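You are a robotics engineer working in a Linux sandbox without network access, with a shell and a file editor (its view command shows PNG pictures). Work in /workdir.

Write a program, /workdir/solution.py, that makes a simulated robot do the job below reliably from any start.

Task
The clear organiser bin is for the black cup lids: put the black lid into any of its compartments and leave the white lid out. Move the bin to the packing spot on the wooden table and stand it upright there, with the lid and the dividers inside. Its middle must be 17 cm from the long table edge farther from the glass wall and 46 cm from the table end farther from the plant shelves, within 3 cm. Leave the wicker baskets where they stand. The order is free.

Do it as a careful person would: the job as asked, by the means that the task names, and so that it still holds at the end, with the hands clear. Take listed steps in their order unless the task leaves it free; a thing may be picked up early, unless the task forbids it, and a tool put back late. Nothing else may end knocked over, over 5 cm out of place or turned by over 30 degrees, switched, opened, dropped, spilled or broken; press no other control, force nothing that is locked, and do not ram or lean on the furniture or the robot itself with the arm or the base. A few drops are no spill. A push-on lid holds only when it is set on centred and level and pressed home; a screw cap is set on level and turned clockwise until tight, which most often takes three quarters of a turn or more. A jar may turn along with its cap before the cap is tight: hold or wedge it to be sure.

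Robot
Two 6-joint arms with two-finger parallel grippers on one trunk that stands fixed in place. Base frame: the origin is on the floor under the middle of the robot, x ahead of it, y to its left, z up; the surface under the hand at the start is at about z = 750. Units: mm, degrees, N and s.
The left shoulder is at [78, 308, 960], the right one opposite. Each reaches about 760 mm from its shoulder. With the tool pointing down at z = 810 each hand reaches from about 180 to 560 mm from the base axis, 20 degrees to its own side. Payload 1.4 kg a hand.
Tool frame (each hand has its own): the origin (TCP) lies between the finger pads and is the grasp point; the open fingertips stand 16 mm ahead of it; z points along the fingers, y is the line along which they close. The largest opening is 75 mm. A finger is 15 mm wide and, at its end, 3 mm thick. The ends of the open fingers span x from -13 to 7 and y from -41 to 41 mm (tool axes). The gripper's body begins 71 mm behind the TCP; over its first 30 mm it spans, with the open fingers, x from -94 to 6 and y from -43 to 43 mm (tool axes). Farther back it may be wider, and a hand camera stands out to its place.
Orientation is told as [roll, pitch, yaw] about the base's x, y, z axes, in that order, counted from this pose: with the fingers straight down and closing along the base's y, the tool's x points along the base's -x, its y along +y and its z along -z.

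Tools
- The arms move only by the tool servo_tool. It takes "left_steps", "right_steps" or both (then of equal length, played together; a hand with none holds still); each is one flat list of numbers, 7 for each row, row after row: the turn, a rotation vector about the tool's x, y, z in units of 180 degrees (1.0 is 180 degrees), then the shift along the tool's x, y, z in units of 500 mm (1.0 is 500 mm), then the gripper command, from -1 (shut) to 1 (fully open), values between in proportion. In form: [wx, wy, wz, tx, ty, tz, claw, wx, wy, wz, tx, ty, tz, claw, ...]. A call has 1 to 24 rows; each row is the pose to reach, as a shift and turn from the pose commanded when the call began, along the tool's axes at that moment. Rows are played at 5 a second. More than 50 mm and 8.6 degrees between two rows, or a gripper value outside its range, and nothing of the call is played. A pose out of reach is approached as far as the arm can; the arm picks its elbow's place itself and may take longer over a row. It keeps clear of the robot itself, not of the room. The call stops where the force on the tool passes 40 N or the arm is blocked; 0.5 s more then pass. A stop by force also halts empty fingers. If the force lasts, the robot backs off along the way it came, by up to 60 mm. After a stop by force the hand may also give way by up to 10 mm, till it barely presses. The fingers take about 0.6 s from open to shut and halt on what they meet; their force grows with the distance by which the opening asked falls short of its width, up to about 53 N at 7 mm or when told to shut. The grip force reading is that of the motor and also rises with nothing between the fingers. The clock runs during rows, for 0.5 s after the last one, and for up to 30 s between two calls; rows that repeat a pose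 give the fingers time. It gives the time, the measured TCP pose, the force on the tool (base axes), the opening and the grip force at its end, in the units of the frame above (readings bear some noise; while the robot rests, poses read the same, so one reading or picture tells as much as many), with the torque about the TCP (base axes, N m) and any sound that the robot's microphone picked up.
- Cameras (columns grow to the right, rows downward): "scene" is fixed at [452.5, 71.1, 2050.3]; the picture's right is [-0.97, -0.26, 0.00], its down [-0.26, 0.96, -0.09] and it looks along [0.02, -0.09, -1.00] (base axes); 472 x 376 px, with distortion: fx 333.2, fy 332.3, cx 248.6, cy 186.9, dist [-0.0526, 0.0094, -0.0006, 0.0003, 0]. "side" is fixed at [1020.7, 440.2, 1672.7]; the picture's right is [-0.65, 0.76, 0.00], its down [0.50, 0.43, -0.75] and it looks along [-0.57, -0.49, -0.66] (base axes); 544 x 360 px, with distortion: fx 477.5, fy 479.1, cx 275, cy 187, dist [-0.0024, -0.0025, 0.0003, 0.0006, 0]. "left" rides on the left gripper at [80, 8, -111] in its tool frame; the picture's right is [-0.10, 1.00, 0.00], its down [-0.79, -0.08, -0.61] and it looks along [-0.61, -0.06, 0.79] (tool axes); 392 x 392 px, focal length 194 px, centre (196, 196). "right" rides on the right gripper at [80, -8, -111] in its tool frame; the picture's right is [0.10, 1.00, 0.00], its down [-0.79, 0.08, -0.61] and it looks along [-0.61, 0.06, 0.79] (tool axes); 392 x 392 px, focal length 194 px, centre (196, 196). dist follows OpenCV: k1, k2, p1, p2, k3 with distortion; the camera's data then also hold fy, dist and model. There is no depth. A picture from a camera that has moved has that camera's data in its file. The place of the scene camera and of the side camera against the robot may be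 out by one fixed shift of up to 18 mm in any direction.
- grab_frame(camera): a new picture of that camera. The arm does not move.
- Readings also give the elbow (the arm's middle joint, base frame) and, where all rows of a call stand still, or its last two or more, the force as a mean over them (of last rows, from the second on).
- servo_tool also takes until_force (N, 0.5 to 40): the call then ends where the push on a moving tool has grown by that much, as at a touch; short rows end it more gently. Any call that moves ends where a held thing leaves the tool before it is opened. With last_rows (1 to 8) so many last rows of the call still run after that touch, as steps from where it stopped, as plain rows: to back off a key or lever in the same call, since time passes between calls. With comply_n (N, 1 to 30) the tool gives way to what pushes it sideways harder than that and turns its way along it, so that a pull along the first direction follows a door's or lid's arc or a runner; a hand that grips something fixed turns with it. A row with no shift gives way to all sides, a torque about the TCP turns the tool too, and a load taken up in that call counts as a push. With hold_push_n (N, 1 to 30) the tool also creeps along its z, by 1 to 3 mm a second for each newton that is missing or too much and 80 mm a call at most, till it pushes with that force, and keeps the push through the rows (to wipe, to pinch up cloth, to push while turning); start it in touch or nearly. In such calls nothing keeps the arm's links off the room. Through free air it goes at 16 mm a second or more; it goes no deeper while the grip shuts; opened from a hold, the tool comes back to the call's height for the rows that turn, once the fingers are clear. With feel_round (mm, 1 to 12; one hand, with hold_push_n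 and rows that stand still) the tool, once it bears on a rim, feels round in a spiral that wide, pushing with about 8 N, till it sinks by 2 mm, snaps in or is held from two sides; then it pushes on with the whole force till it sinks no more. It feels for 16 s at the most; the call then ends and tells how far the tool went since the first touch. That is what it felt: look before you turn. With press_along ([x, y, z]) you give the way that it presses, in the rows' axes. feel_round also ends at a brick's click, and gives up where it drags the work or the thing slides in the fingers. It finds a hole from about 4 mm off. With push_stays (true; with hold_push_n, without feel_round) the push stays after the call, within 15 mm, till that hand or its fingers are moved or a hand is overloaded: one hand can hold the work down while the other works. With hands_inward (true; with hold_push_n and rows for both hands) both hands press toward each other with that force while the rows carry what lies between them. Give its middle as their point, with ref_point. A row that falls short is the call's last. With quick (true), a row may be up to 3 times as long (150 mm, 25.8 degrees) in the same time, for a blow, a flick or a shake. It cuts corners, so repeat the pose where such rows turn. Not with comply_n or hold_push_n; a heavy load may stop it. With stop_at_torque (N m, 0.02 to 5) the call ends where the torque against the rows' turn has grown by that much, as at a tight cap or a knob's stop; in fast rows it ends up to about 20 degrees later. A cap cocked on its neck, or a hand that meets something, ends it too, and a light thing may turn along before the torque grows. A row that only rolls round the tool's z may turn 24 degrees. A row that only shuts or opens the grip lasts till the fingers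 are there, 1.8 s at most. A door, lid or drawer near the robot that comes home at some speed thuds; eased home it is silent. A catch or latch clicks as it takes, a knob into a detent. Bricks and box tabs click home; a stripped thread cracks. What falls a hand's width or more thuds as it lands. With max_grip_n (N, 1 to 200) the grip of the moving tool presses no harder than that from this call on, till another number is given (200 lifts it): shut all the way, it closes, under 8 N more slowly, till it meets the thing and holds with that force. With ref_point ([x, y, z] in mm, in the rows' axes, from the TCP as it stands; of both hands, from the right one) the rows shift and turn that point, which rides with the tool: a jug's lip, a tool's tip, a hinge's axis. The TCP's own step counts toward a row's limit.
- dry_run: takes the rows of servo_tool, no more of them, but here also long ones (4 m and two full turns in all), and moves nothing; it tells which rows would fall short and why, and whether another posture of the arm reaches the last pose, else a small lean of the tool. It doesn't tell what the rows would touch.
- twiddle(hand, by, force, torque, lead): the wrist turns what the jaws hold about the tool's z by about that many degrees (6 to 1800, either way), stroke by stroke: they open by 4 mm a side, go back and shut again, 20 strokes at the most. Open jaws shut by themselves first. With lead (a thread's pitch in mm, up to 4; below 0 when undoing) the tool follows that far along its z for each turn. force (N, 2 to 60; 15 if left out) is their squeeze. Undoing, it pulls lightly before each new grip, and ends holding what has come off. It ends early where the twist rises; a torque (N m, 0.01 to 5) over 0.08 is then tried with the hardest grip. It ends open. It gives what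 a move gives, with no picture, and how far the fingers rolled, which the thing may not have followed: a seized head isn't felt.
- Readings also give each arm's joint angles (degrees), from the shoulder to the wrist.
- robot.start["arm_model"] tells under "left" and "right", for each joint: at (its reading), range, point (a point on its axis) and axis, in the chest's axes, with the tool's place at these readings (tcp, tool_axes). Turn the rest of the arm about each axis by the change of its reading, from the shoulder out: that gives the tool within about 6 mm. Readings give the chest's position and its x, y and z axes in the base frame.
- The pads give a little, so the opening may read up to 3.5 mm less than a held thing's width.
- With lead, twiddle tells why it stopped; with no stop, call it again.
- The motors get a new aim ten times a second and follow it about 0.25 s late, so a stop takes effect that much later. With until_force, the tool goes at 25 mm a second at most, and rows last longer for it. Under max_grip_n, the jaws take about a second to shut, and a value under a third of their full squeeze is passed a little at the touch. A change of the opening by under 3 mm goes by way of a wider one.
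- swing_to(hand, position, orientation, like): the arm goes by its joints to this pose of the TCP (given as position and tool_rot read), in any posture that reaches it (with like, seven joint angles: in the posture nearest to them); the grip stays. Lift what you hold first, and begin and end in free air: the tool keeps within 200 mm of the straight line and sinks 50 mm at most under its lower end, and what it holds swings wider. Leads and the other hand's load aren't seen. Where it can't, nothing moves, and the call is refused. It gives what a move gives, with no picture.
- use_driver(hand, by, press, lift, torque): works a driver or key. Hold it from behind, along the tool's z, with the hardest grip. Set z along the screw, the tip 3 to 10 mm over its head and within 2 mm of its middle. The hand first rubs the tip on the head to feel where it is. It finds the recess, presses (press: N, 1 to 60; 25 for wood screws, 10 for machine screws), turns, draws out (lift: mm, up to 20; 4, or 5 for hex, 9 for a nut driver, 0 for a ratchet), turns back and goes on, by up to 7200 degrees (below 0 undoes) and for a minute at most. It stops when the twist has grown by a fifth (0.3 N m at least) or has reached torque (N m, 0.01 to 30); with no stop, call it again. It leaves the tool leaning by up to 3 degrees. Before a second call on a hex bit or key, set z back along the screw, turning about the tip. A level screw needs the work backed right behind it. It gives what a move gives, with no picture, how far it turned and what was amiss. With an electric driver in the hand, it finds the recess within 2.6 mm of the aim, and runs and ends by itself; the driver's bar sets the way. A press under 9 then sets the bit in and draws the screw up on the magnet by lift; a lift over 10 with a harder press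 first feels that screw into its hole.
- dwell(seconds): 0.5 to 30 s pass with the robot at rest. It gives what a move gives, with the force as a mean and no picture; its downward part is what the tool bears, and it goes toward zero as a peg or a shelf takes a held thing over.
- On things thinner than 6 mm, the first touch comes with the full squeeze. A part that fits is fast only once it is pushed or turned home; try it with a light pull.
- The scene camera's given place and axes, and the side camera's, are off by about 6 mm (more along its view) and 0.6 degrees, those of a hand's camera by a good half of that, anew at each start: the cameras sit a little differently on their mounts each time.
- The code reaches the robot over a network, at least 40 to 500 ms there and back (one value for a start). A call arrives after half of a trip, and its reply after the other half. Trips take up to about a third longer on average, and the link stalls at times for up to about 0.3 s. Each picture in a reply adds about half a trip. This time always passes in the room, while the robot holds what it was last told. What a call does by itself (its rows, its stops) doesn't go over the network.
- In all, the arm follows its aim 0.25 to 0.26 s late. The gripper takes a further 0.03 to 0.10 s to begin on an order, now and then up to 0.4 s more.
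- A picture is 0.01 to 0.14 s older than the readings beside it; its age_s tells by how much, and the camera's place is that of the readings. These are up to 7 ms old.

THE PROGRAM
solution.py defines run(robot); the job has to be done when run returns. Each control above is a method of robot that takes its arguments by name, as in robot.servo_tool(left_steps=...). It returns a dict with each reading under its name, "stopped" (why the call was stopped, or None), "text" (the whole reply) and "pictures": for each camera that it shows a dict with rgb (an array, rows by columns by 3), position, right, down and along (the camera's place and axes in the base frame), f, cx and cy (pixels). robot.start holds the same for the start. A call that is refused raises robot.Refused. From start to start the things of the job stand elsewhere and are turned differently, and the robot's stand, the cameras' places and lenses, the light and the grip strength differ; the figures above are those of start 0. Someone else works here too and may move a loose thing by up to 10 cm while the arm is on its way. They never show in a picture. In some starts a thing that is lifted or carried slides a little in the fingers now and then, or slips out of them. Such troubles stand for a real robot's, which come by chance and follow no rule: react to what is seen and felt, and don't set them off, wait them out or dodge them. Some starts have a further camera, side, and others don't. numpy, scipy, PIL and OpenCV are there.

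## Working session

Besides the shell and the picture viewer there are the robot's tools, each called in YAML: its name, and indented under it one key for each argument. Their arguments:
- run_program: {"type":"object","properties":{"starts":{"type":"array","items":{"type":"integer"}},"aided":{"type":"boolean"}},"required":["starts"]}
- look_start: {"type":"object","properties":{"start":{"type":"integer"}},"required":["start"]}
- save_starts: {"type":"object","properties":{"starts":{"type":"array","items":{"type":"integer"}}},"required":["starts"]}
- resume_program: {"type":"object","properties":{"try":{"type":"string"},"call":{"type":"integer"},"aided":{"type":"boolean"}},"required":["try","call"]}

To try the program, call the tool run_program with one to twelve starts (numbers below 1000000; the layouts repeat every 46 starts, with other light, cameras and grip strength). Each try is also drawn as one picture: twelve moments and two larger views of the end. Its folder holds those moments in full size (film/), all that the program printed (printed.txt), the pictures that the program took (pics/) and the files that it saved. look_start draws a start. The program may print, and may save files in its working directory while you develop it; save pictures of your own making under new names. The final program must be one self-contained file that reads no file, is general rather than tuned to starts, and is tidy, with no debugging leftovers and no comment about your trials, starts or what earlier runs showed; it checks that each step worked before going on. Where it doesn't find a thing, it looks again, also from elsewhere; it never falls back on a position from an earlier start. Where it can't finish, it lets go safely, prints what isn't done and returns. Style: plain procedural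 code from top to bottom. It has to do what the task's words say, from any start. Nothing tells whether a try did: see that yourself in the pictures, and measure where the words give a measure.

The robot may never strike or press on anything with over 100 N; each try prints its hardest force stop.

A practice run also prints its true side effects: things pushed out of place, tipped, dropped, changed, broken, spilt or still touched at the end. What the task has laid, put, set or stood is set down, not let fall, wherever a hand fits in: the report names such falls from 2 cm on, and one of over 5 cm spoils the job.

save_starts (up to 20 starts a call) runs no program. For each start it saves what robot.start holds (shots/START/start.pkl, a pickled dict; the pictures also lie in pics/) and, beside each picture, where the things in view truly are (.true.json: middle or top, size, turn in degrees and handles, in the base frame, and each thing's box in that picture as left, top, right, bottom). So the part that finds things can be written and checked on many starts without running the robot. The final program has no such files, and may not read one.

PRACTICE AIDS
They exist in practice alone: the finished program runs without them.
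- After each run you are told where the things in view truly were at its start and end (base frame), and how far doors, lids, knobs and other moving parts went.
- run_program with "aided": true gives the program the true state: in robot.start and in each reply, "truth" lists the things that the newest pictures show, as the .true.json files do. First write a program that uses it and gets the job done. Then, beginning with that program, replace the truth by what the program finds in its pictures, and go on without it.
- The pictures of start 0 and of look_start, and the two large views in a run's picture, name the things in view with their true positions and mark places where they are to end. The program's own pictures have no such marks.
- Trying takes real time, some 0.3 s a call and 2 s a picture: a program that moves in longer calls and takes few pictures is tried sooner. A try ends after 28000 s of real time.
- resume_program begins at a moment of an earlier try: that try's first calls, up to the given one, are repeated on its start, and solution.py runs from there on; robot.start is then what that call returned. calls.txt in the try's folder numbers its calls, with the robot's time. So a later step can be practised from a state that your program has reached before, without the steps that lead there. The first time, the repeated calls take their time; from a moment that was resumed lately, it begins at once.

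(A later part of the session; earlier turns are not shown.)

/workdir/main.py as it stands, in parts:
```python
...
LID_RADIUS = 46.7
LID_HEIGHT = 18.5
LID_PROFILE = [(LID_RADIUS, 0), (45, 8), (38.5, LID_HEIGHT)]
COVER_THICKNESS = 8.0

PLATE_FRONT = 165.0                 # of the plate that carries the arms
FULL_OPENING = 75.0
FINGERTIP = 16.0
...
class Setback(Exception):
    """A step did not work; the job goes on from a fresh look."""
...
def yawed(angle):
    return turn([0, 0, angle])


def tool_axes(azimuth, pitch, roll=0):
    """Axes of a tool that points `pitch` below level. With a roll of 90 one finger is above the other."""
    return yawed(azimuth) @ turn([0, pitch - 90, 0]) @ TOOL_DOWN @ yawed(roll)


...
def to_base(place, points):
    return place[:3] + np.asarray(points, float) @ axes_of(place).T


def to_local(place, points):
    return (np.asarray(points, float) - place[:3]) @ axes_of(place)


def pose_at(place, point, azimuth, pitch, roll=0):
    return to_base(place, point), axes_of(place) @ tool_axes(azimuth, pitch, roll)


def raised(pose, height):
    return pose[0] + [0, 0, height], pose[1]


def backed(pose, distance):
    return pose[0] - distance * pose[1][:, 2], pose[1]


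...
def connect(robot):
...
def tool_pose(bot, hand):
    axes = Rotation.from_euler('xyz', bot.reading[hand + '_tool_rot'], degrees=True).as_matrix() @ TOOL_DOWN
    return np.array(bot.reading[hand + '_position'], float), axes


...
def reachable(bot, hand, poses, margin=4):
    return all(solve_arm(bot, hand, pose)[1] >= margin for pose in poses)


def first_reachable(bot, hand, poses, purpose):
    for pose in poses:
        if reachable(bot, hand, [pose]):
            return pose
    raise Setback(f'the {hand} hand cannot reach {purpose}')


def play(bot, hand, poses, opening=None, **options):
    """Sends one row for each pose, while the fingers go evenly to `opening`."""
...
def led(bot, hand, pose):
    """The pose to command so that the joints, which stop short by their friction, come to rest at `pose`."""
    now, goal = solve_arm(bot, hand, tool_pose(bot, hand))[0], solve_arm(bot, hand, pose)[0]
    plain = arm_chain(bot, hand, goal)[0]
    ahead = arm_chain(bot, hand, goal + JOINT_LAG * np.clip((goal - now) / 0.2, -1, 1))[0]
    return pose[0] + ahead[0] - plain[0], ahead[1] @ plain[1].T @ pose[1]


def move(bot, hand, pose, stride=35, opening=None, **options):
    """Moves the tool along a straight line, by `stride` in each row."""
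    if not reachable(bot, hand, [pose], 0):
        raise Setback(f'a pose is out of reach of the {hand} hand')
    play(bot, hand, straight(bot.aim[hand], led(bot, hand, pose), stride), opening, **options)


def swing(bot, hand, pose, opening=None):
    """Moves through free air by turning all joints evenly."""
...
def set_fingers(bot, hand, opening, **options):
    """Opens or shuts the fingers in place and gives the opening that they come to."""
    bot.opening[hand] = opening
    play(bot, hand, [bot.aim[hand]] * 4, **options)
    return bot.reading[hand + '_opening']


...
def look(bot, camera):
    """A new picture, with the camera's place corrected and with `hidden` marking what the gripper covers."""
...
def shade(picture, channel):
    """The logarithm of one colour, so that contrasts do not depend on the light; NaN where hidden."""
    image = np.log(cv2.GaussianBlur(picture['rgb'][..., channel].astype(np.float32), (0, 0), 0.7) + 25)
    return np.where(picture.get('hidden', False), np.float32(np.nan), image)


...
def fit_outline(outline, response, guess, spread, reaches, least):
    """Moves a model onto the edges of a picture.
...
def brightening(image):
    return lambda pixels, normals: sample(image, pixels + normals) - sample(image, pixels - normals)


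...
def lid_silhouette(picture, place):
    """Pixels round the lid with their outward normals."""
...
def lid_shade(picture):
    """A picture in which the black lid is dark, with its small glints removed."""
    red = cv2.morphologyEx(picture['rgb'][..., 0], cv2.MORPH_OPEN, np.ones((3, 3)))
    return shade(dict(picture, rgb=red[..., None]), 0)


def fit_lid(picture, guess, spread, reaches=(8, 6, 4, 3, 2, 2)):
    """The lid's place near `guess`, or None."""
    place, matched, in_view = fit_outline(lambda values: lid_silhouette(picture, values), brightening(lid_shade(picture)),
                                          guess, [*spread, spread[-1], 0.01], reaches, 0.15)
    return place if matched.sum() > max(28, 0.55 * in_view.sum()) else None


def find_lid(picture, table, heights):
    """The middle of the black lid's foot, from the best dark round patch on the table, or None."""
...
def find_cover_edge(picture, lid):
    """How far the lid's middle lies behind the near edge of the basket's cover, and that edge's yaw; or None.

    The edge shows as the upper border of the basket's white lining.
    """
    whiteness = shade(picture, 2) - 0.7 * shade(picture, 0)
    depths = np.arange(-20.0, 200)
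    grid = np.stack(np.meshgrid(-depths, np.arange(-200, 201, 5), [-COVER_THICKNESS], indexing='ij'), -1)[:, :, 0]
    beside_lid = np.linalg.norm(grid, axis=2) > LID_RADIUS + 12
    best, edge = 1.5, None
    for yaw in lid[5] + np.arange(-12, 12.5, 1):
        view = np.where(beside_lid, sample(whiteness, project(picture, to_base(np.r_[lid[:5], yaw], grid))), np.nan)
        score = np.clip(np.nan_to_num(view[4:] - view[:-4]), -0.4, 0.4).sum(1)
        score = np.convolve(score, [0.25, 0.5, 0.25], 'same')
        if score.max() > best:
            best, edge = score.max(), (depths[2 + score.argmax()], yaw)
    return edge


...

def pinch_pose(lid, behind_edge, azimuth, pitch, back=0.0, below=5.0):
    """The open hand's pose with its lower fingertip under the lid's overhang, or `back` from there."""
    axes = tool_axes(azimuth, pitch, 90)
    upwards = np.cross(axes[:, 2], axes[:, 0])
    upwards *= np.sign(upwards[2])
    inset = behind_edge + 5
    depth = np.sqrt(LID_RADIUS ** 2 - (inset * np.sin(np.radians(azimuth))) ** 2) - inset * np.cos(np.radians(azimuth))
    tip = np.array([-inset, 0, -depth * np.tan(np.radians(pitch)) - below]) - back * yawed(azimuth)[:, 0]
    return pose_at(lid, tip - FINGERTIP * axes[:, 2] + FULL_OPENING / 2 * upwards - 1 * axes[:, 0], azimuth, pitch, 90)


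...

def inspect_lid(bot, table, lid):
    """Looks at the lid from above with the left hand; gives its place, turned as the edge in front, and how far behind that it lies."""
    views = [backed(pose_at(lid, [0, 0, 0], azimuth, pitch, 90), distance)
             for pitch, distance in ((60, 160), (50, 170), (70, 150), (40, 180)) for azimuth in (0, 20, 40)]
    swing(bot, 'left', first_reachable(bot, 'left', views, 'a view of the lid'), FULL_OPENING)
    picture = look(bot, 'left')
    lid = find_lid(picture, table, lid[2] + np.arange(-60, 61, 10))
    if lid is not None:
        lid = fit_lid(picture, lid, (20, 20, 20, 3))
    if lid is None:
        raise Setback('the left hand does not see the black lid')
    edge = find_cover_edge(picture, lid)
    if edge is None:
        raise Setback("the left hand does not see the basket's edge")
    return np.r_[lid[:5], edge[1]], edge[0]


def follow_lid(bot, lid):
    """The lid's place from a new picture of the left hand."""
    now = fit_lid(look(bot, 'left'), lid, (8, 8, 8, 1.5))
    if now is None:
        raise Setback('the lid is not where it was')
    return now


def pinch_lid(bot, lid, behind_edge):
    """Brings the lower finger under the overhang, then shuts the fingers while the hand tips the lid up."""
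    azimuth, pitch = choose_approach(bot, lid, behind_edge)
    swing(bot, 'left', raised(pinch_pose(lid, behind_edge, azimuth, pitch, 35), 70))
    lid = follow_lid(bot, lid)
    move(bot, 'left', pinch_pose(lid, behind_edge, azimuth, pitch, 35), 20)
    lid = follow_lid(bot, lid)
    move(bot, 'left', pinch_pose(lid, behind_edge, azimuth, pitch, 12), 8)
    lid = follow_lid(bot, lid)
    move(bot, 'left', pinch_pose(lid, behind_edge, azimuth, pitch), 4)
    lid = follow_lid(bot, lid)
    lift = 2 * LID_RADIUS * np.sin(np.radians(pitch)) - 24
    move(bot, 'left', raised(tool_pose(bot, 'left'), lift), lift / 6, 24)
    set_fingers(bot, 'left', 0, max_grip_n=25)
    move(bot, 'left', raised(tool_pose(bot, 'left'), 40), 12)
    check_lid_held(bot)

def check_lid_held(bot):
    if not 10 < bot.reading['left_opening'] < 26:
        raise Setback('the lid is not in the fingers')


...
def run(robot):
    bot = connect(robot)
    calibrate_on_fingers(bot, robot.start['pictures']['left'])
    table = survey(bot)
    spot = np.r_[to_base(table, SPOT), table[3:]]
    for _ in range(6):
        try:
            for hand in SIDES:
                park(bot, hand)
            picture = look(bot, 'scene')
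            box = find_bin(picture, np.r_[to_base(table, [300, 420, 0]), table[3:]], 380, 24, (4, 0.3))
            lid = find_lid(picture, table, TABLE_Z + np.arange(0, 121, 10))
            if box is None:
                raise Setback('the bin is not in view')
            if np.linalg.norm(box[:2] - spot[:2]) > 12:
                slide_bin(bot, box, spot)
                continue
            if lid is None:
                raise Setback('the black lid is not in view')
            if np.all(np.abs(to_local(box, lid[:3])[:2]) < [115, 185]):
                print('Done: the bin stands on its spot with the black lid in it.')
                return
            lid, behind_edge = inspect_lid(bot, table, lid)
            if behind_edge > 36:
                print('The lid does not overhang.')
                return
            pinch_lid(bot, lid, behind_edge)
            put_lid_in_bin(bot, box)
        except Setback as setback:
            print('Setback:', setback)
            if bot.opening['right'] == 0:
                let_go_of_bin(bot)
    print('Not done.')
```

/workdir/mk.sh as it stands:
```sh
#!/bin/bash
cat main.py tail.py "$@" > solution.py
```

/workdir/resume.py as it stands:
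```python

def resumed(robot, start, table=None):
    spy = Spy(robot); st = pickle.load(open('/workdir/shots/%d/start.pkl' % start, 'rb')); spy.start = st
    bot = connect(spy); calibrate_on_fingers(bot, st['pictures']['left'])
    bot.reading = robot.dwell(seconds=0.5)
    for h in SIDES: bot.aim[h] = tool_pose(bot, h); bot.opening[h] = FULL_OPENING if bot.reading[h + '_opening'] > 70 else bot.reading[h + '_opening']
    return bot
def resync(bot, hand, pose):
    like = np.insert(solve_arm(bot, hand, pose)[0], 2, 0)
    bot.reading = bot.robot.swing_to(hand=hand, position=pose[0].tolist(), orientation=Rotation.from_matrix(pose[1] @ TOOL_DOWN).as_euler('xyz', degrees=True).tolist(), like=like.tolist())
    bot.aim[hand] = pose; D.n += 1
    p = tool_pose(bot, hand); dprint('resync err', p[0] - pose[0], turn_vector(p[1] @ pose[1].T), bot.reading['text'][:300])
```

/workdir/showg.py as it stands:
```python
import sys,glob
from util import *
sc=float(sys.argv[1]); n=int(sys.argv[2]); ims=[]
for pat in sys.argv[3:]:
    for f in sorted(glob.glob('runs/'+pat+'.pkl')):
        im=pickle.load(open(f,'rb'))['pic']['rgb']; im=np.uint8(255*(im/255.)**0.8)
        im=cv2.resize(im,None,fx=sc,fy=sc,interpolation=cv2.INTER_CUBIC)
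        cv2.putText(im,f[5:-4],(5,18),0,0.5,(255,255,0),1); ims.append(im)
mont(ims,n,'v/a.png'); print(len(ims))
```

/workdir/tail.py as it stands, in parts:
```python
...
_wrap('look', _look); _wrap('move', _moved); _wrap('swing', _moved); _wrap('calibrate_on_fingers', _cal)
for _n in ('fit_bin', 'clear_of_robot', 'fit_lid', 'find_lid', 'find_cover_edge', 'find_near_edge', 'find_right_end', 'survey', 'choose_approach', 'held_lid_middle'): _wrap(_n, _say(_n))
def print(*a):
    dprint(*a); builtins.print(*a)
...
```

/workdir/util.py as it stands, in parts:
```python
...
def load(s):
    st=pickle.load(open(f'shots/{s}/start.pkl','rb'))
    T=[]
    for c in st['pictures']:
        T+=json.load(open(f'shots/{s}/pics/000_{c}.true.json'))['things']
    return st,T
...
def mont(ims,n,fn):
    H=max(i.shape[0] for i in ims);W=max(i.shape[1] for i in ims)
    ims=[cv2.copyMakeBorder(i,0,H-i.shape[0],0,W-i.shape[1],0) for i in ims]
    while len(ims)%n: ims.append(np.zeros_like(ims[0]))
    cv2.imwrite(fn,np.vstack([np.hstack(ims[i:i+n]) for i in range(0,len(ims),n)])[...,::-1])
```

resume_program:
  try: "010_start3"
  call: 40
  aided: true

```text
start 3: the program crashed; ended at 83 s after 7 calls; force stops 0; side effects: none; picture: runs/012_start3/film.png
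truly, at the start (base frame, mm): cup lid middle [620.0, 170.0, 863.0], turned -90.0 degrees; clear organiser bin middle [524.0, -177.0, 838.0], turned -90.0 degrees; wooden table top [720.0, 0.0, 750.0], turned -90.0 degrees; short divider middle [522.0, -237.0, 818.0], turned 0.0 degrees; long divider middle [519.0, -177.0, 818.0], turned -90.0 degrees; short divider middle [522.0, -117.0, 818.0], turned 0.0 degrees; cup lid middle [470.0, 557.0, 759.0], turned -90.0 degrees; large basket lid middle [700.0, 250.0, 849.0], turned -90.0 degrees; large lidded basket middle [700.0, 250.0, 797.0], turned -90.0 degrees
truly, at the end (base frame, mm): cup lid middle [700.0, 161.0, 863.0], turned -90.0 degrees; clear organiser bin middle [453.0, -243.0, 838.0], turned -89.0 degrees; wooden table top [720.0, 0.0, 750.0], turned -90.0 degrees; large basket lid middle [700.0, 250.0, 849.0], turned -90.0 degrees; large lidded basket middle [700.0, 250.0, 797.0], turned -90.0 degrees
Traceback (most recent call last):
  File "solution.py", line 867, in run
    lid = follow_lid(bot, lid)
  File "solution.py", line 678, in follow_lid
    raise Setback('the lid is not where it was')
<run_path>.Setback: the lid is not where it was
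```

```bash
cd /workdir && cat runs/012_start3/log.txt | cut -c1-260 | grep -v "^rig\|^chest\|^left_" | tail -n +6; python showg.py 1.2 4 '012_start3/g*left'
```

```text
resync err [0.  0.  0.6] [-0.1 -0.1  0. ] time: 78.2
    shift [-2.5  1.1  3.2] 0.96
    2 fit_lid [698.7 165.6 841.6  -0.4   2.3   2.9]
25 35.324954508164 35.299813011255694
30 36.47378990566777 33.92957620711534
35 29.300667840559647 20.386699958358825
40 -1 -1
  3 81s swing left 7 p [736.9, 165.1, 914.4] F [0.6, 0.2, 1.7] open 0.0 38.8 q [ 18  61  54   8 102 -81]  
        err [-0.6 -3.6 11.4] [-0.9 -0.6 -0.3]
    4 fit_lid [701.9 162.4 848.   -1.1   2.1   2.9]
  5 82s move left 4 p [763.6, 164.1, 883.2] F [-15.5, 4.9, 0.3] open 0.0 39.3 q [ 17  74  36  14 102 -81]  
        err [-0.9 -0.6  3.5] [-0.1 -0.2 -0.1]
    6 fit_lid None
3
```

View /workdir/v/a.png

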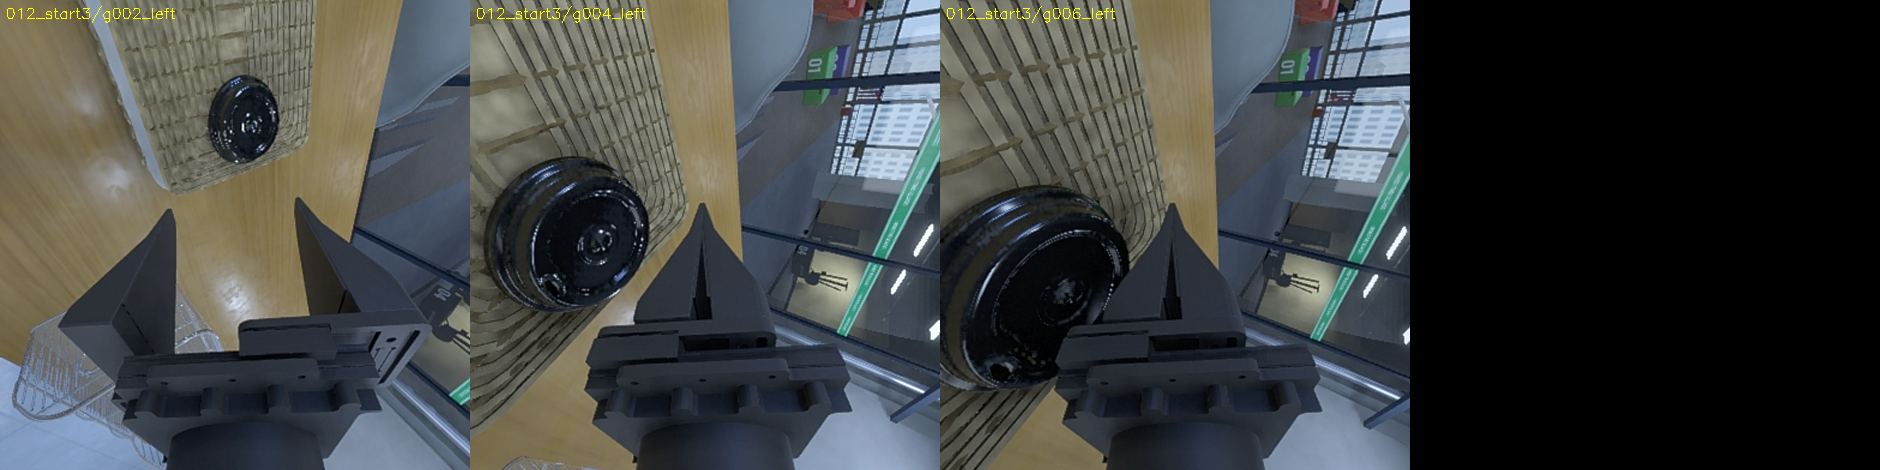

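```bash
cd /workdir && sed -i 's/matched.sum() > max(28, 0.55 \* in_view.sum())/matched.sum() > max(18, 0.55 * in_view.sum())/' main.py && cat > e1.py <<'E'

def hook_pose(lid, azimuth, pitch, slack=0.0, height=0.0):
    axes = tool_axes(azimuth, pitch, 90)
    ahead = LID_PROFILE[-1][0] + (LID_HEIGHT - 7) / np.tan(np.radians(pitch - 10)) + slack
    tip = yawed(azimuth) @ [ahead, 0, 10 + height]
    return pose_at(lid, tip - FINGERTIP * axes[:, 2] + 2 * axes[:, 0], azimuth, pitch, 90)
def run(robot):
    bot = resumed(robot, 12)
    resync(bot, 'left', tool_pose(bot, 'left'))
    lid = np.array([610.9, 206.6, 835.5, 1, 2.3, -0.9])
    lid = follow_lid(bot, lid)
    pitch = 42
    swing(bot, 'left', hook_pose(lid, 0, pitch, -20, 45), 0)
    lid = follow_lid(bot, lid)
    move(bot, 'left', hook_pose(lid, 0, pitch, 5, 16), 10)
    lid = follow_lid(bot, lid)
    move(bot, 'left', hook_pose(lid, 0, pitch, 5), 5)
    lid = follow_lid(bot, lid)
    for k in range(4):
        guess = np.r_[to_base(lid, [-25, 0, 0]), lid[3:]]
        move(bot, 'left', hook_pose(guess, 0, pitch), 6)
        pic = look(bot, 'left')
        now = fit_lid(pic, guess, (10, 10, 4, 1), (16, 12, 8, 4, 2, 2))
        lid = now if now is not None else guess
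        find_cover_edge(pic, lid)
    move(bot, 'left', raised(tool_pose(bot, 'left'), 40), 10)
    look(bot, 'left')
E
./mk.sh resume.py e1.py; tail -1 runs/010_start12/calls.txt
```

```text
35 70.0 s grab_frame
```

resume_program:
  try: "010_start12"
  call: 35
  aided: true

```text
start 12: the program ran to its end; ended at 86 s after 19 calls; force stops 0; side effects: none; picture: runs/013_start12/film.png
truly, at the start (base frame, mm): cup lid middle [520.0, 220.0, 863.0], turned -90.0 degrees; clear organiser bin middle [595.0, -125.0, 838.0], turned -90.0 degrees; wooden table top [620.0, 50.0, 750.0], turned -90.0 degrees; large basket lid middle [600.0, 300.0, 849.0], turned -90.0 degrees; large lidded basket middle [600.0, 300.0, 797.0], turned -90.0 degrees; short divider middle [593.0, -185.0, 818.0], turned 0.0 degrees; long divider middle [590.0, -125.0, 818.0], turned -90.0 degrees; cup lid middle [370.0, 566.0, 759.0], turned -90.0 degrees; short divider middle [593.0, -65.0, 818.0], turned 0.0 degrees
truly, at the end (base frame, mm): cup lid middle [528.0, 208.0, 863.0], turned -90.0 degrees; clear organiser bin middle [353.0, -193.0, 838.0], turned -90.0 degrees; wooden table top [620.0, 50.0, 750.0], turned -90.0 degrees; large basket lid middle [600.0, 300.0, 849.0], turned -90.0 degrees; large lidded basket middle [600.0, 300.0, 797.0], turned -90.0 degrees; short divider middle [353.0, -133.0, 818.0], turned 0.0 degrees
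```

```bash
cd /workdir && cat runs/013_start12/log.txt | cut -c1-260 | grep -v "^rig\|^chest\|^left_" | tail -n +6; python showg.py 1.0 5 '013_start12/g*left'
```

```text
resync err [0.  0.2 0.1] [0. 0. 0.] time: 72.2
    shift [-0.7 -0.8  4. ] 0.95
    2 fit_lid [610.5 207.5 836.4   1.1   2.8  -0.9]
  3 74s swing left 6 p [632.9, 205.5, 901.1] F [-6.0, 1.2, 1.9] open 0.0 39.9 q [ 17  40  85  12 102 -79]  
        err [-5.8 -2.4  0.3] [-0.4  0.5  0. ]
    4 fit_lid [613.9 212.2 844.4   1.5   2.8  -0.9]
  5 76s move left 4 p [663.3, 213.1, 878.7] F [-7.7, 2.0, 0.0] open 0.0 39.9 q [ 15  48  77  12 101 -80]  
        err [-2.4  0.6  0.1] [-0.3  0.3  0.1]
    6 fit_lid [613.9 212.6 847.7   1.6   3.2  -0.9]
  7 77s move left 4 p [664.9, 213.6, 869.7] F [-1.2, 0.5, 2.0] open 0.0 39.7 q [ 15  49  77  10 101 -81]  
        err [-0.1  0.3  4.1] [-0.2 -0.6  0.2]
    8 fit_lid [613.6 212.4 847.4   1.8   3.4  -0.9]
  9 79s move left 6 p [638.6, 213.6, 867.1] F [6.1, -1.7, -0.3] open 0.0 40.2 q [ 16  44  87   6 102 -80]  
        err [3.7 0.1 0.2] [ 0.2 -0.3  0. ]
      TRUE black [587.0, 209.0, 863.0] yaw -90.0 tilt 0 [853.0, 872.0]
    10 fit_lid [591.7 211.4 847.7   1.7   3.4  -0.9]
    10 find_cover_edge None
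 11 81s move left 4 p [615.7, 212.5, 869.3] F [8.0, -1.6, -1.2] open 0.0 40.2 q [ 17  39  94   3 103 -80]  
        err [ 2.8 -0.   2. ] [ 0.1 -0.5  0. ]
      TRUE black [568.0, 208.0, 863.0] yaw -90.0 tilt 0 [853.0, 872.0]
    12 fit_lid [572.1 211.3 848.8   1.6   3.4  -0.9]
    12 find_cover_edge None
 13 83s move left 4 p [596.6, 212.3, 871.0] F [5.1, -0.9, -1.0] open 0.0 40.3 q [ 18  36 100   0 103 -79]  
        err [ 3.3 -0.1  2.7] [ 0.1 -0.7  0. ]
      TRUE black [552.0, 208.0, 863.0] yaw -90.0 tilt 0 [853.0, 872.0]
    14 fit_lid None
    14 find_cover_edge None
 15 84s move left 5 p [571.6, 211.7, 872.8] F [5.8, -1.2, -0.6] open 0.0 40.2 q [ 19  31 108  -2 104 -78]  
        err [ 3.2 -1.1  3. ] [ 0.  -0.9  0. ]
      TRUE black [530.0, 208.0, 863.0] yaw -90.0 tilt 0 [853.0, 872.0]
    16 fit_lid [534.4 211.  847.9   1.5   3.4  -0.9]
    16 find_cover_edge None
 17 86s move left 5 p [571.1, 212.9, 909.4] F [1.1, 0.1, -2.7] open 0.0 39.9 q [ 19  27 104   6 104 -78]  
        err [-0.5  1.2 -3.4] [0.  0.4 0.2]
      TRUE black [528.0, 208.0, 863.0] yaw -90.0 tilt 0 [853.0, 872.0]
9
```

View /workdir/v/a.png

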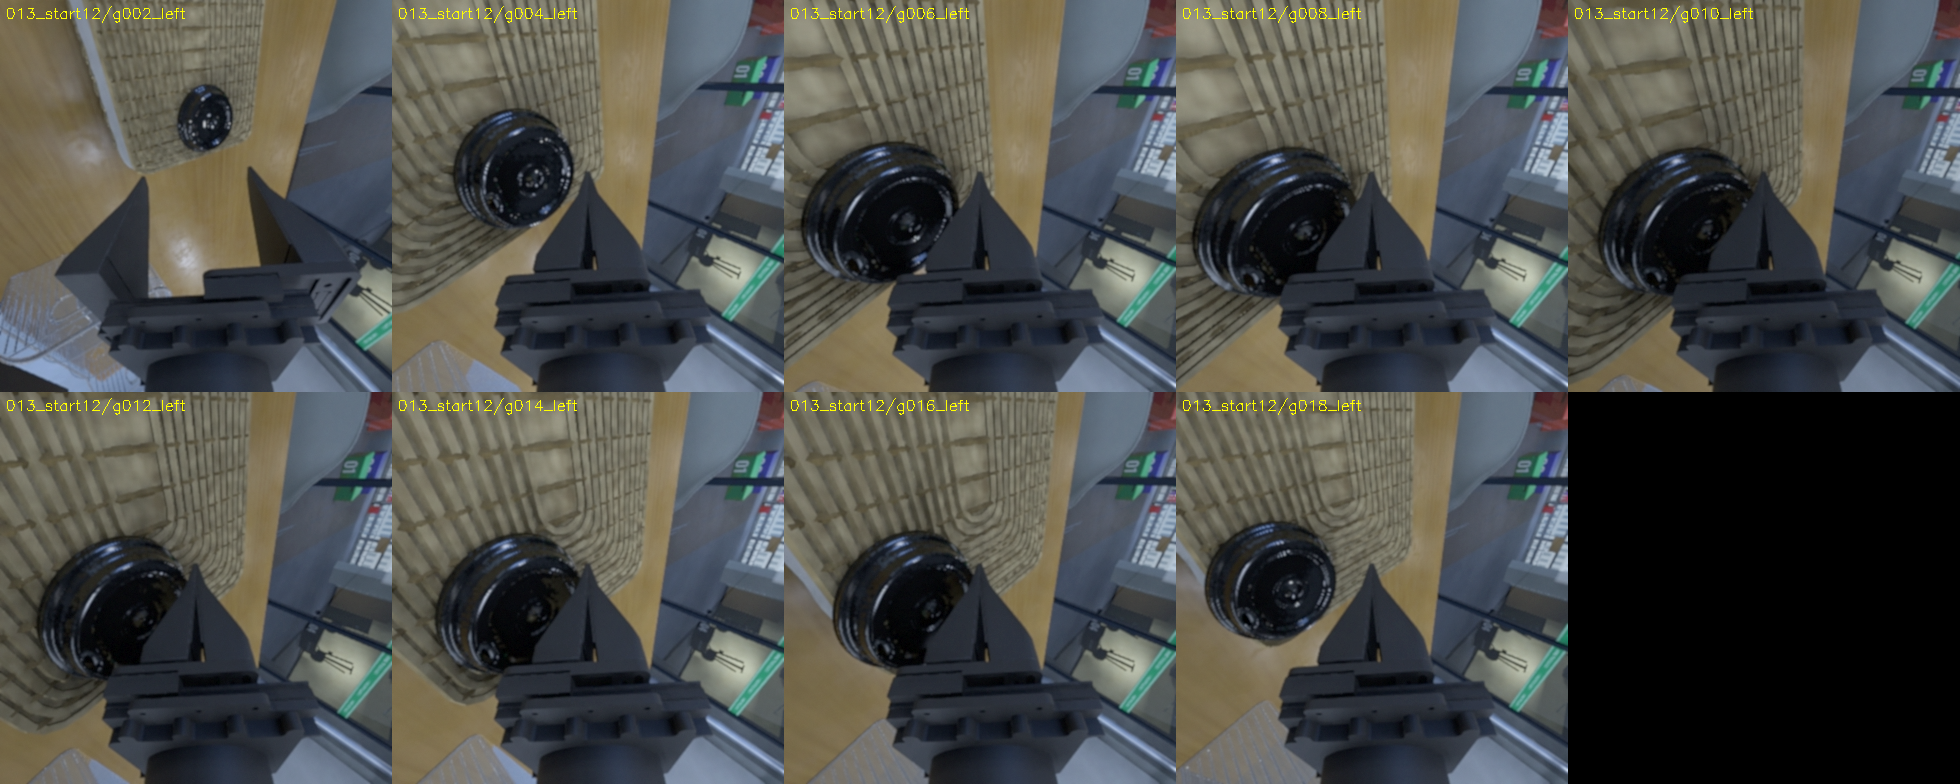

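```bash
cd /workdir && cat > t37.py <<'E'
from util import mont
import glob,pickle
exec(open('main.py').read())
np.set_printoptions(linewidth=220, suppress=True, precision=1)
def lin(picture):
    red = cv2.morphologyEx(picture['rgb'][..., 0], cv2.MORPH_OPEN, np.ones((3, 3)))
    return np.exp(shade(dict(picture, rgb=red[..., None]), 0)) / (np.percentile(red, 75)+25)
def fit2(picture,guess,im,least):
    place, matched, in_view = fit_outline(lambda values: lid_silhouette(picture, values), brightening(im), guess, [10,10,10,2,2,0.01], (12,8, 6, 4, 3, 2, 2), least)
    return place,matched,in_view
ims=[]
for r,off in (('010_start3',(0,3,-10)),('010_start9',(0,3,-5)),('010_start12',(3,0,-10)),('011_start3',(0,3,-8)),('013_start12',(3,3,-8))):
  for f in sorted(glob.glob(f'runs/{r}/g*_left.pkl')):
    d=pickle.load(open(f,'rb')); p=d['pic']; t=d['truth']['black']
    true=np.array([*t['centre'][:2],853,0,0,45. if '9' in r[4:] else 0]); g=true+[*off,0,2,0]
    a,m,v=fit2(p,g,lid_shade(p),0.15); b,m2,v2=fit2(p,g,lin(p),0.08)
    e=find_cover_edge(p,b)
    print(f[5:],int(np.linalg.norm(p['position']-true[:3])),(a-true)[:5],m.sum(),v.sum(),'|',(b-true)[:5],m2.sum(),e and np.array(e))
    if r in('010_start9','013_start12') and len(ims)<12:
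        k=2; im=cv2.resize(np.uint8(255*(p['rgb']/255.)**0.7),None,fx=k,fy=k,interpolation=cv2.INTER_CUBIC)
        for q,mm,vv in zip(lid_silhouette(p,b)[0],m2,v2):
            if vv: cv2.circle(im,tuple(np.int32((q+0.5)*k)),1,(0,255,0) if mm else (255,0,0),-1)
        ims.append(im[130:600,:500])
mont(ims,4,'v/a.png')
E
python t37.py
```

```text
010_start3/g030_left.pkl 295 [ -1.    4.9 -11.9  -0.4   2.7] 70 72 | [ -1.8   5.3 -10.3  -0.4   2.7] 70 [25.  4.]
010_start3/g032_left.pkl 230 [ 2.6 -0.3 -9.8 -1.3  2.3] 59 62 | [ 1.5  0.1 -8.7 -1.2  2.2] 59 [24.  4.]
010_start3/g034_left.pkl 260 [ 5.4  2.8 -9.9 -1.7  1.8] 59 72 | [ 4.4  3.  -9.6 -2.1  1.4] 56 [109.   1.]
010_start3/g040_left.pkl 300 [ -0.9   5.6 -11.6  -0.2   2.4] 71 72 | [-1.7  6.  -9.8 -0.3  2.2] 72 [110.   2.]
010_start9/g027_left.pkl 298 [ 0.9  0.9 -8.8 -0.6  1.9] 66 72 | [-0.3  0.4 -6.9 -0.5  1.7] 67 [27. 47.]
010_start9/g029_left.pkl 224 [ 1.4  3.1 -5.  -0.7  1.5] 62 62 | [ 0.9  2.7 -4.1 -0.7  1.1] 62 [27. 47.]
010_start9/g031_left.pkl 181 [-0.   3.8 -3.8 -0.2  0.7] 56 65 | [-1.7  2.4 -2.5 -0.7  1. ] 56 [26. 48.]
010_start9/g033_left.pkl 169 [ 0.2  3.9 -3.1 -0.3  0.3] 58 72 | [-0.2  3.4 -2.6 -0.3  0.3] 61 [26. 48.]
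010_start9/g035_left.pkl 161 [-0.7  2.  -1.9 -0.3  1.1] 46 63 | [-1.   1.7 -1.6 -0.1  1. ] 51 [25. 49.]
010_start9/g043_left.pkl 311 [ 3.4 -0.7 -7.  -0.7  2. ] 72 72 | [ 2.5 -0.9 -5.6 -0.8  1.9] 72 [63. 47.]
010_start12/g025_left.pkl 302 [  1.2  -1.2 -18.7   0.4   2.9] 69 72 | [ -0.6  -0.4 -15.7   0.1   2.9] 70 [26. -1.]
010_start12/g027_left.pkl 220 [  8.8  -0.1 -14.2   0.7   2.9] 58 66 | [  7.8   0.3 -13.    0.6   2.7] 60 [24.  1.]
010_start12/g029_left.pkl 263 [ 11.8  -1.9 -16.5  -0.    2.5] 55 72 | [  8.3  -0.9 -15.8   0.1   2.7] 57 [116.  -3.]
010_start12/g035_left.pkl 297 [  1.7  -0.2 -17.    0.4   2.8] 72 72 | [  0.2   0.4 -14.6   0.4   2.9] 72 [118.  -1.]
011_start3/g002_left.pkl 299 [ -1.4   4.7 -11.    0.    2.5] 72 72 | [-2.3  5.2 -9.1  0.   2.3] 72 [109.   3.]
011_start3/g004_left.pkl 187 [ 1.   3.3 -6.9  0.2  2.1] 54 56 | [ 0.8  3.5 -6.  -0.2  2. ] 51 [63.  1.]
011_start3/g006_left.pkl 160 [ 0.9  3.4 -5.8 -0.7  2.1] 46 51 | [ 0.8  3.8 -5.1 -0.7  1.9] 45 [63.  1.]
011_start3/g008_left.pkl 156 [ 0.5  3.6 -6.8 -0.7  2.3] 46 51 | [ 0.2  3.9 -6.3 -0.6  2.2] 43 [66.  1.]
011_start3/g010_left.pkl 164 [  3.7   0.6 -10.7  -0.3   2. ] 39 52 | [ 2.   1.2 -8.9 -0.1  2.1] 36 [115.   2.]
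011_start3/g012_left.pkl 176 [  3.2   0.8 -11.3   0.2   2. ] 44 55 | [  1.4   1.3 -10.    0.4   2.3] 42 [115.   1.]
011_start3/g014_left.pkl 193 [ 2.1  2.5 -9.7 -1.8  1.5] 58 62 | [ 2.3  2.6 -9.5 -2.   1.2] 58 [113.   1.]
011_start3/g016_left.pkl 191 [ 3.1  4.4 -8.5 -1.9  1.1] 56 61 | [ 2.5  4.8 -7.9 -2.   1.1] 56 [112.   2.]
013_start12/g002_left.pkl 298 [  0.9   0.8 -15.6   0.4   3.2] 72 72 | [ -0.2   1.4 -13.6   0.4   2.9] 72 [119.  -1.]
013_start12/g004_left.pkl 158 [ 5.   4.9 -8.8  0.6  2.3] 47 58 | [ 4.9  5.3 -8.   0.8  2.3] 50 None
013_start12/g006_left.pkl 139 [ 4.9  5.4 -5.   0.4  2.6] 30 40 | [ 5.   5.7 -4.4  0.4  2.4] 30 None
013_start12/g008_left.pkl 131 [  6.1   3.3 -11.    0.1   1.9] 29 39 | [ 6.3  4.1 -9.7  0.2  1.6] 30 None
013_start12/g010_left.pkl 129 [ 4.7  2.1 -5.   0.2  2.8] 28 34 | [ 6.2  1.1 -9.   0.2  1.2] 27 None
013_start12/g012_left.pkl 131 [ 5.9  1.6 -9.   0.3  1.6] 24 37 | [ 5.5  1.9 -8.   0.2  1.7] 22 None
013_start12/g014_left.pkl 132 [ 4.7  1.8 -7.1  0.6  2. ] 28 38 | [ 4.7  2.1 -6.6  0.8  1.8] 26 None
013_start12/g016_left.pkl 134 [ 4.8  2.3 -6.7  1.   2.2] 38 41 | [ 4.6  2.5 -6.3  0.7  2.5] 39 None
013_start12/g018_left.pkl 164 [ 3.6  3.8 -6.9  0.4  1.9] 62 72 | [ 3.4  4.3 -5.7  0.6  1.8] 64 None
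```

View /workdir/v/a.png

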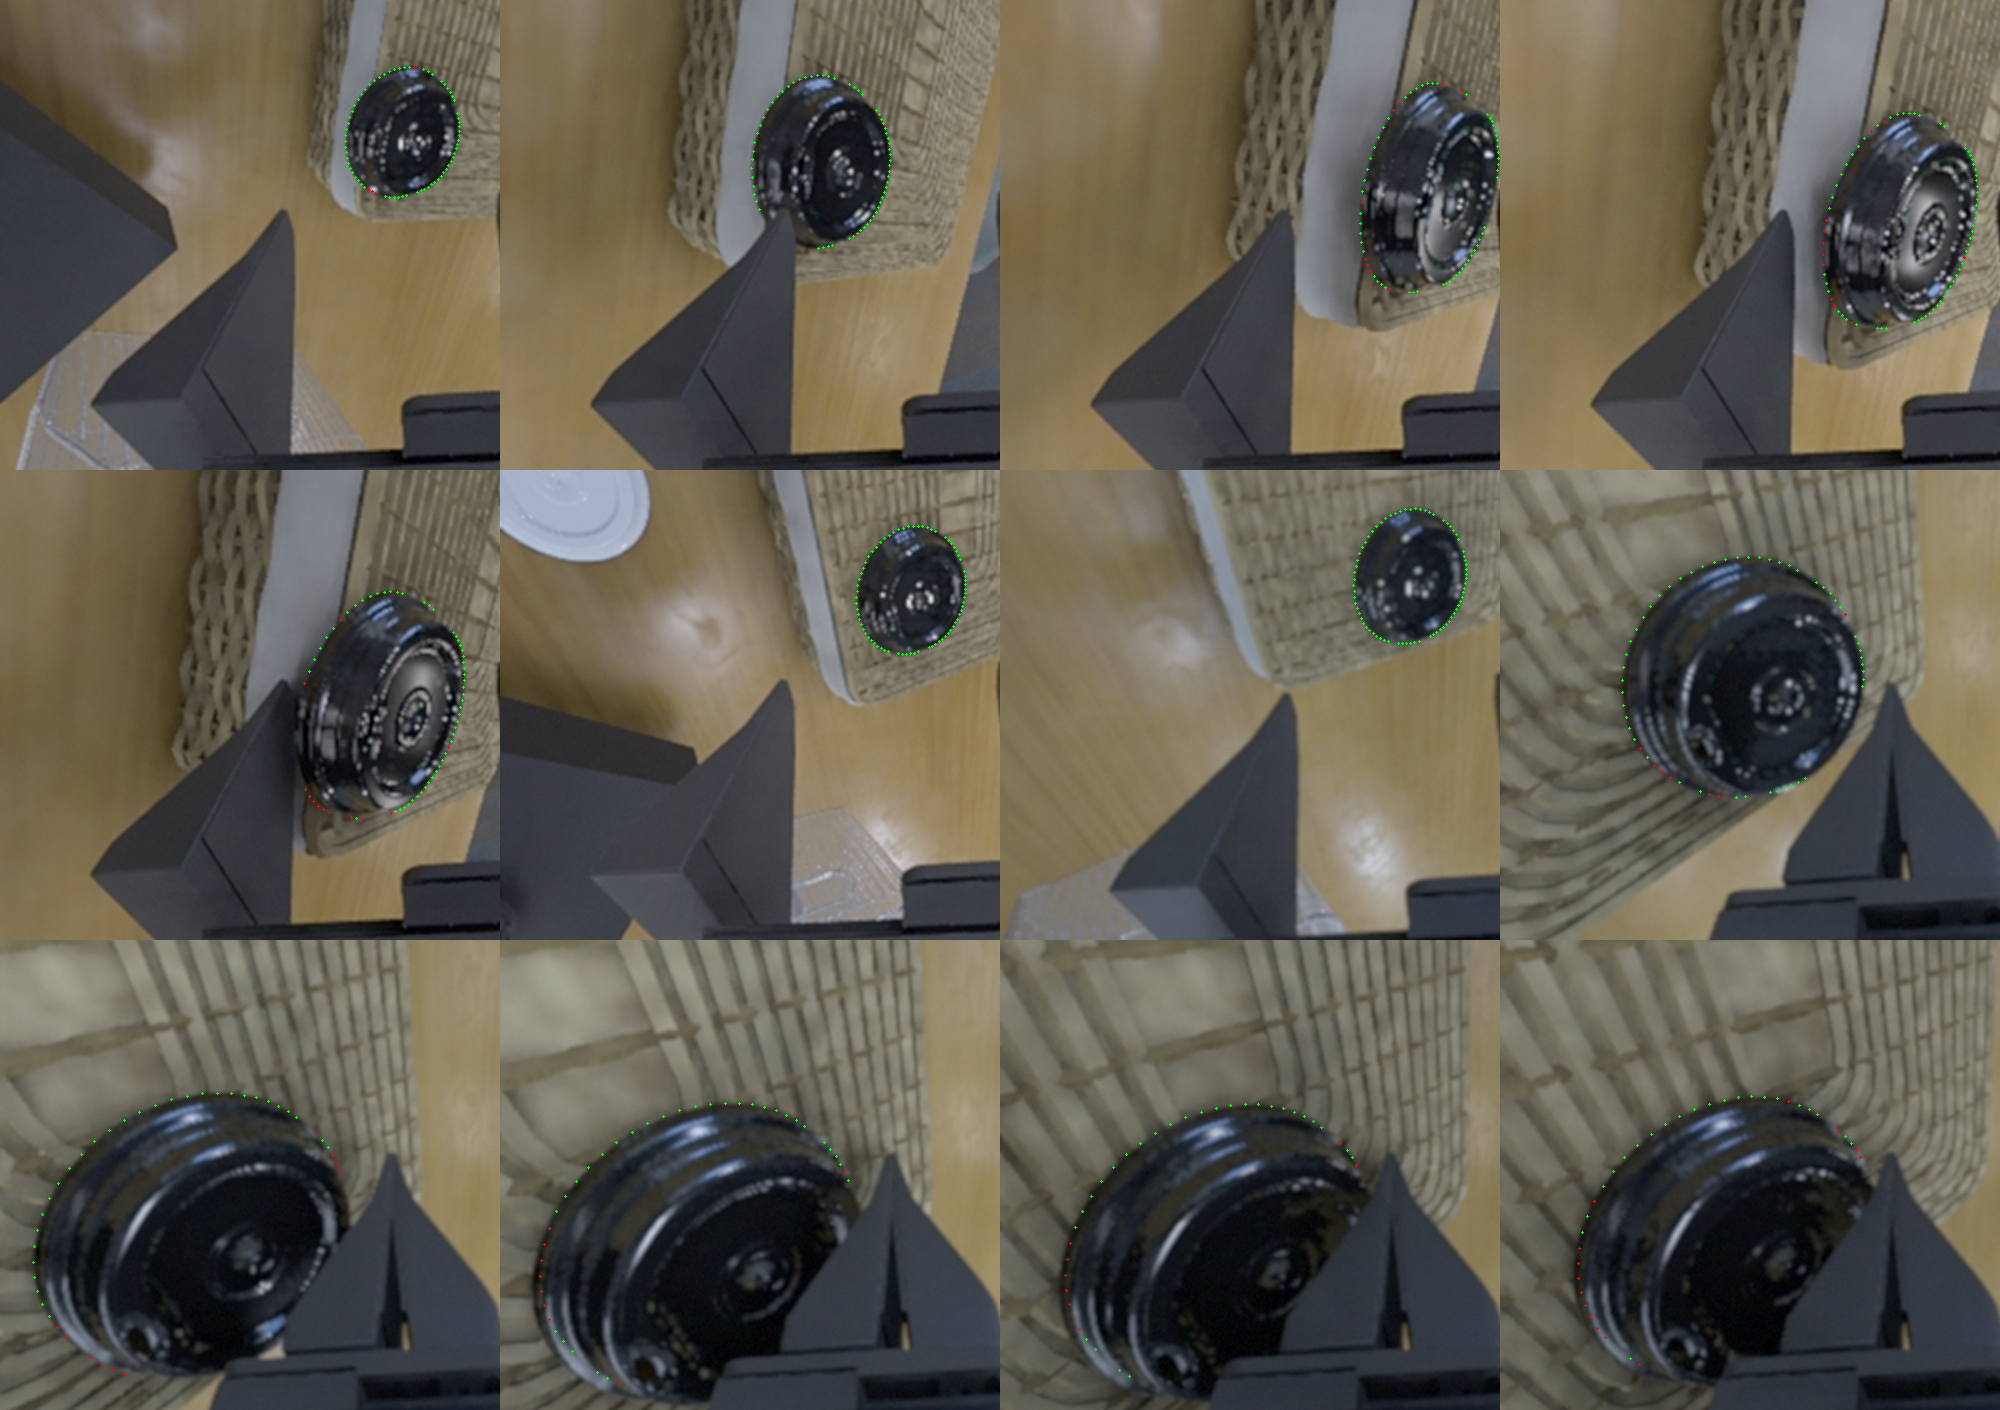

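```bash
cd /workdir && python - <<'E'
s=open('main.py').read()
a=s.index("def pinch_pose("); b=s.index("def check_lid_held")
s=s[:a]+'''def inspect_lid(bot, table, lid):
    """Looks at the lid from above with the left hand.

    Gives its place, turned as the cover's edge in front of it, and how far its middle lies behind that edge.
    """
    views = [backed(pose_at(lid, [0, 0, 0], azimuth, pitch, 90), distance)
             for pitch, distance in ((60, 160), (50, 170), (70, 150), (40, 180)) for azimuth in (0, 20, 40)]
    swing(bot, 'left', first_reachable(bot, 'left', views, 'a view of the lid'), FULL_OPENING)
    picture = look(bot, 'left')
    lid = find_lid(picture, table, lid[2] + np.arange(-60, 61, 10))
    if lid is not None:
        lid = fit_lid(picture, lid, (20, 20, 20, 3))
    if lid is None:
        raise Setback('the left hand does not see the black lid')
    edge = find_cover_edge(picture, lid)
    if edge is None:
        raise Setback("the left hand does not see the basket's edge")
    return np.r_[lid[:5], edge[1]], edge[0]


def follow_lid(bot, lid, spread=(8, 8, 8, 1.5)):
    """The lid's place from a new picture of the left hand."""
    now = fit_lid(look(bot, 'left'), lid, spread)
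    if now is None or np.linalg.norm(now[:2] - lid[:2]) > 16:
        raise Setback('the lid is not where it was')
    return now


def hook_pose(lid, pitch, slack=0.0, height=0.0):
    """The shut hand's pose when it reaches over the lid, with its fingertips `slack` behind it."""
    axes = tool_axes(0, pitch, 90)
    tip = [LID_PROFILE[-1][0] + 9 / np.tan(np.radians(pitch - 10)) + slack, 0, 11 + height]
    return pose_at(lid, tip - FINGERTIP * axes[:, 2] + 2 * axes[:, 0], 0, pitch, 90)


def drag_lid(bot, lid, behind_edge):
    """Hooks the fingertips behind the lid and draws it forward till it overhangs the cover's edge."""
    for pitch in (50, 45, 40, 35):
        if reachable(bot, 'left', [hook_pose(lid, pitch, slack, height) for slack, height in
                                   ((-20, 45), (8, 16), (8, 0), (OVERHANG_DEPTH - behind_edge, 0))]):
            break
    else:
        raise Setback('the left hand cannot reach behind the lid')
    swing(bot, 'left', hook_pose(lid, pitch, -20, 45), 0)
    lid = follow_lid(bot, lid)
    goal = to_base(lid, [OVERHANG_DEPTH - behind_edge, 0, 0])
    for height in (16, 0):
        move(bot, 'left', hook_pose(lid, pitch, 7, height), 8)
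        lid = follow_lid(bot, lid, (6, 6, 3, 1))
    for _ in range(10):
        rest = -to_local(lid, goal)[0]
        slack = (to_local(lid, tool_pose(bot, 'left')[0]) - to_local(lid, hook_pose(lid, pitch)[0]))[0]
        if rest < 3 or slack < -22:
            break
        stroke = min(25, rest)
        move(bot, 'left', hook_pose(lid, pitch, slack - stroke), 6)
        lid = follow_lid(bot, np.r_[to_base(lid, [min(0, 3 + max(0, slack) - stroke), 0, 0]), lid[3:]], (10, 8, 3, 1))
    move(bot, 'left', raised(tool_pose(bot, 'left'), 45), 12)
    return lid


def pinch_pose(lid, grip, back=0.0, below=5.0, tipped=0.0, opening=FULL_OPENING):
    """The hand's pose with its lower finger under the lid's overhang, or `back` from there.

    With `tipped` the finger has raised the lid's rim by that angle, and has slid a little farther under it.
    """
    axes, heading, up = tool_axes(grip.azimuth, grip.pitch, 90), yawed(grip.azimuth)[:, 0], np.array([0, 0, 1.0])
    pitch, angle = np.radians([grip.pitch, tipped])
    depth = LID_RADIUS - grip.inset * heading[0]
    tip = np.array([-grip.inset, 0, 0]) - back * heading - (depth * np.tan(pitch) + below) * up
    tip += 2 * LID_RADIUS * ((1 - np.cos(angle)) * heading + np.sin(angle) * up) + 6 * (angle / pitch) ** 3 * axes[:, 2]
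    upwards = np.sin(pitch) * heading + np.cos(pitch) * up
    return pose_at(lid, tip - FINGERTIP * axes[:, 2] + opening / 2 * upwards - axes[:, 0], grip.azimuth, grip.pitch, 90)


def choose_grip(bot, lid, behind_edge):
    for azimuth, pitch in [(0, 20), (0, 25), (15, 25), (30, 25), (0, 35), (15, 35), (30, 35), (45, 25), (45, 35), (60, 25)]:
        grip = SimpleNamespace(azimuth=azimuth, pitch=pitch, inset=behind_edge + 7 + 8 * np.sin(np.radians(azimuth)))
        poses = [pinch_pose(lid, grip), pinch_pose(lid, grip, 42), raised(pinch_pose(lid, grip, 42), 70)]
        if reachable(bot, 'left', poses):
            return grip
    raise Setback('the left hand cannot reach under the lid')


def pinch_lid(bot, lid, behind_edge):
    """Brings the lower finger under the overhang, tips the lid up till it lies on that finger, and shuts the hand."""
    grip = choose_grip(bot, lid, behind_edge)
    swing(bot, 'left', raised(pinch_pose(lid, grip, 42), 70))
    for back, stride in ((42, 20), (14, 8), (0, 4)):
        lid = follow_lid(bot, lid)
        move(bot, 'left', pinch_pose(lid, grip, back), stride)
    lid = follow_lid(bot, lid)
    arc = [pinch_pose(lid, grip, 0, 0, share * (grip.pitch - 2), FULL_OPENING - share * (FULL_OPENING - 28))
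           for share in np.arange(1, 11) / 10]
    play(bot, 'left', [led(bot, 'left', pose) for pose in arc], 28)
    set_fingers(bot, 'left', 0, max_grip_n=30)
    check_lid_held(bot)
    move(bot, 'left', raised(tool_pose(bot, 'left'), 40), 12)


def pick_up_lid(bot, table, lid):
    for _ in range(4):
        lid, behind_edge = inspect_lid(bot, table, lid)
        if behind_edge < OVERHANG_DEPTH + 6:
            return pinch_lid(bot, lid, behind_edge)
        lid = drag_lid(bot, lid, behind_edge)
    raise Setback('the lid does not come to the edge')


'''+s[b:]
s=s.replace('''            lid, behind_edge = inspect_lid(bot, table, lid)
            if behind_edge > 36:
                print('The lid does not overhang.')
                return
            pinch_lid(bot, lid, behind_edge)
''','''            pick_up_lid(bot, table, lid)
''')
s=s.replace("COVER_THICKNESS = 8.0\n","COVER_THICKNESS = 8.0\nOVERHANG_DEPTH = 17.0               # how far the lid's middle is to lie behind the cover's edge for the pinch\n")
s=s.replace("best, edge = score.max(), (depths[2 + score.argmax()], yaw)","best, edge = score.max(), (depths[2 + score.argmax()] + 3, yaw)")
s=s.replace("The edge shows as the upper border of the basket's white lining.","The edge juts out a little over the upper border of the basket's white lining.")
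s=s.replace("def fit_lid(picture, guess, spread, reaches=(8, 6, 4, 3, 2, 2)):","def fit_lid(picture, guess, spread):")
s=s.replace("guess, [*spread, spread[-1], 0.01], reaches, 0.15)","guess, [*spread, spread[-1], 0.01], (16, 12, 8, 5, 3, 2, 2), 0.1)")
s=s.replace("max(18, 0.55 * in_view.sum())","max(16, 0.45 * in_view.sum())")
s=s.replace("for _ in range(6):\n        try:","for _ in range(7):\n        try:")
open('main.py','w').write(s)
t=open('tail.py').read()
t=t.replace("'choose_approach'","'choose_grip'")
open('tail.py','w').write(t)
E
cat > t38.py <<'E'
from util import load
exec(open('main.py').read())
st,T=load(3)
bot=connect(SimpleNamespace(start=st))
for yaw,c in ((45,(180,-610)),(45,(230,-610)),(45,(180,-660)),(0,(180,-610)),(0,(180,-710)),(0,(280,-710))):
  for ty in (840,880,980):
    lid=np.r_[yawed(yaw)@[c[0]+327,c[1]+ty,848],0,0,yaw]
    try: g=choose_grip(bot,lid,17)
    except Setback as e: g=e
    print(yaw,c,ty,g)
E
python t38.py; ./mk.sh
```

```text
45 (180, -610) 840 namespace(azimuth=45, pitch=25, inset=np.float64(29.65685424949238))
45 (180, -610) 880 namespace(azimuth=45, pitch=35, inset=np.float64(29.65685424949238))
45 (180, -610) 980 the left hand cannot reach under the lid
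45 (230, -610) 840 namespace(azimuth=30, pitch=35, inset=np.float64(28.0))
45 (230, -610) 880 namespace(azimuth=45, pitch=25, inset=np.float64(29.65685424949238))
45 (230, -610) 980 namespace(azimuth=45, pitch=35, inset=np.float64(29.65685424949238))
45 (180, -660) 840 namespace(azimuth=30, pitch=25, inset=np.float64(28.0))
45 (180, -660) 880 namespace(azimuth=45, pitch=25, inset=np.float64(29.65685424949238))
45 (180, -660) 980 namespace(azimuth=60, pitch=25, inset=np.float64(30.928203230275507))
0 (180, -610) 840 namespace(azimuth=0, pitch=20, inset=np.float64(24.0))
0 (180, -610) 880 namespace(azimuth=0, pitch=20, inset=np.float64(24.0))
0 (180, -610) 980 namespace(azimuth=0, pitch=20, inset=np.float64(24.0))
0 (180, -710) 840 namespace(azimuth=0, pitch=20, inset=np.float64(24.0))
0 (180, -710) 880 namespace(azimuth=0, pitch=20, inset=np.float64(24.0))
0 (180, -710) 980 namespace(azimuth=0, pitch=20, inset=np.float64(24.0))
0 (280, -710) 840 namespace(azimuth=0, pitch=20, inset=np.float64(24.0))
0 (280, -710) 880 namespace(azimuth=0, pitch=20, inset=np.float64(24.0))
0 (280, -710) 980 namespace(azimuth=0, pitch=20, inset=np.float64(24.0))
```

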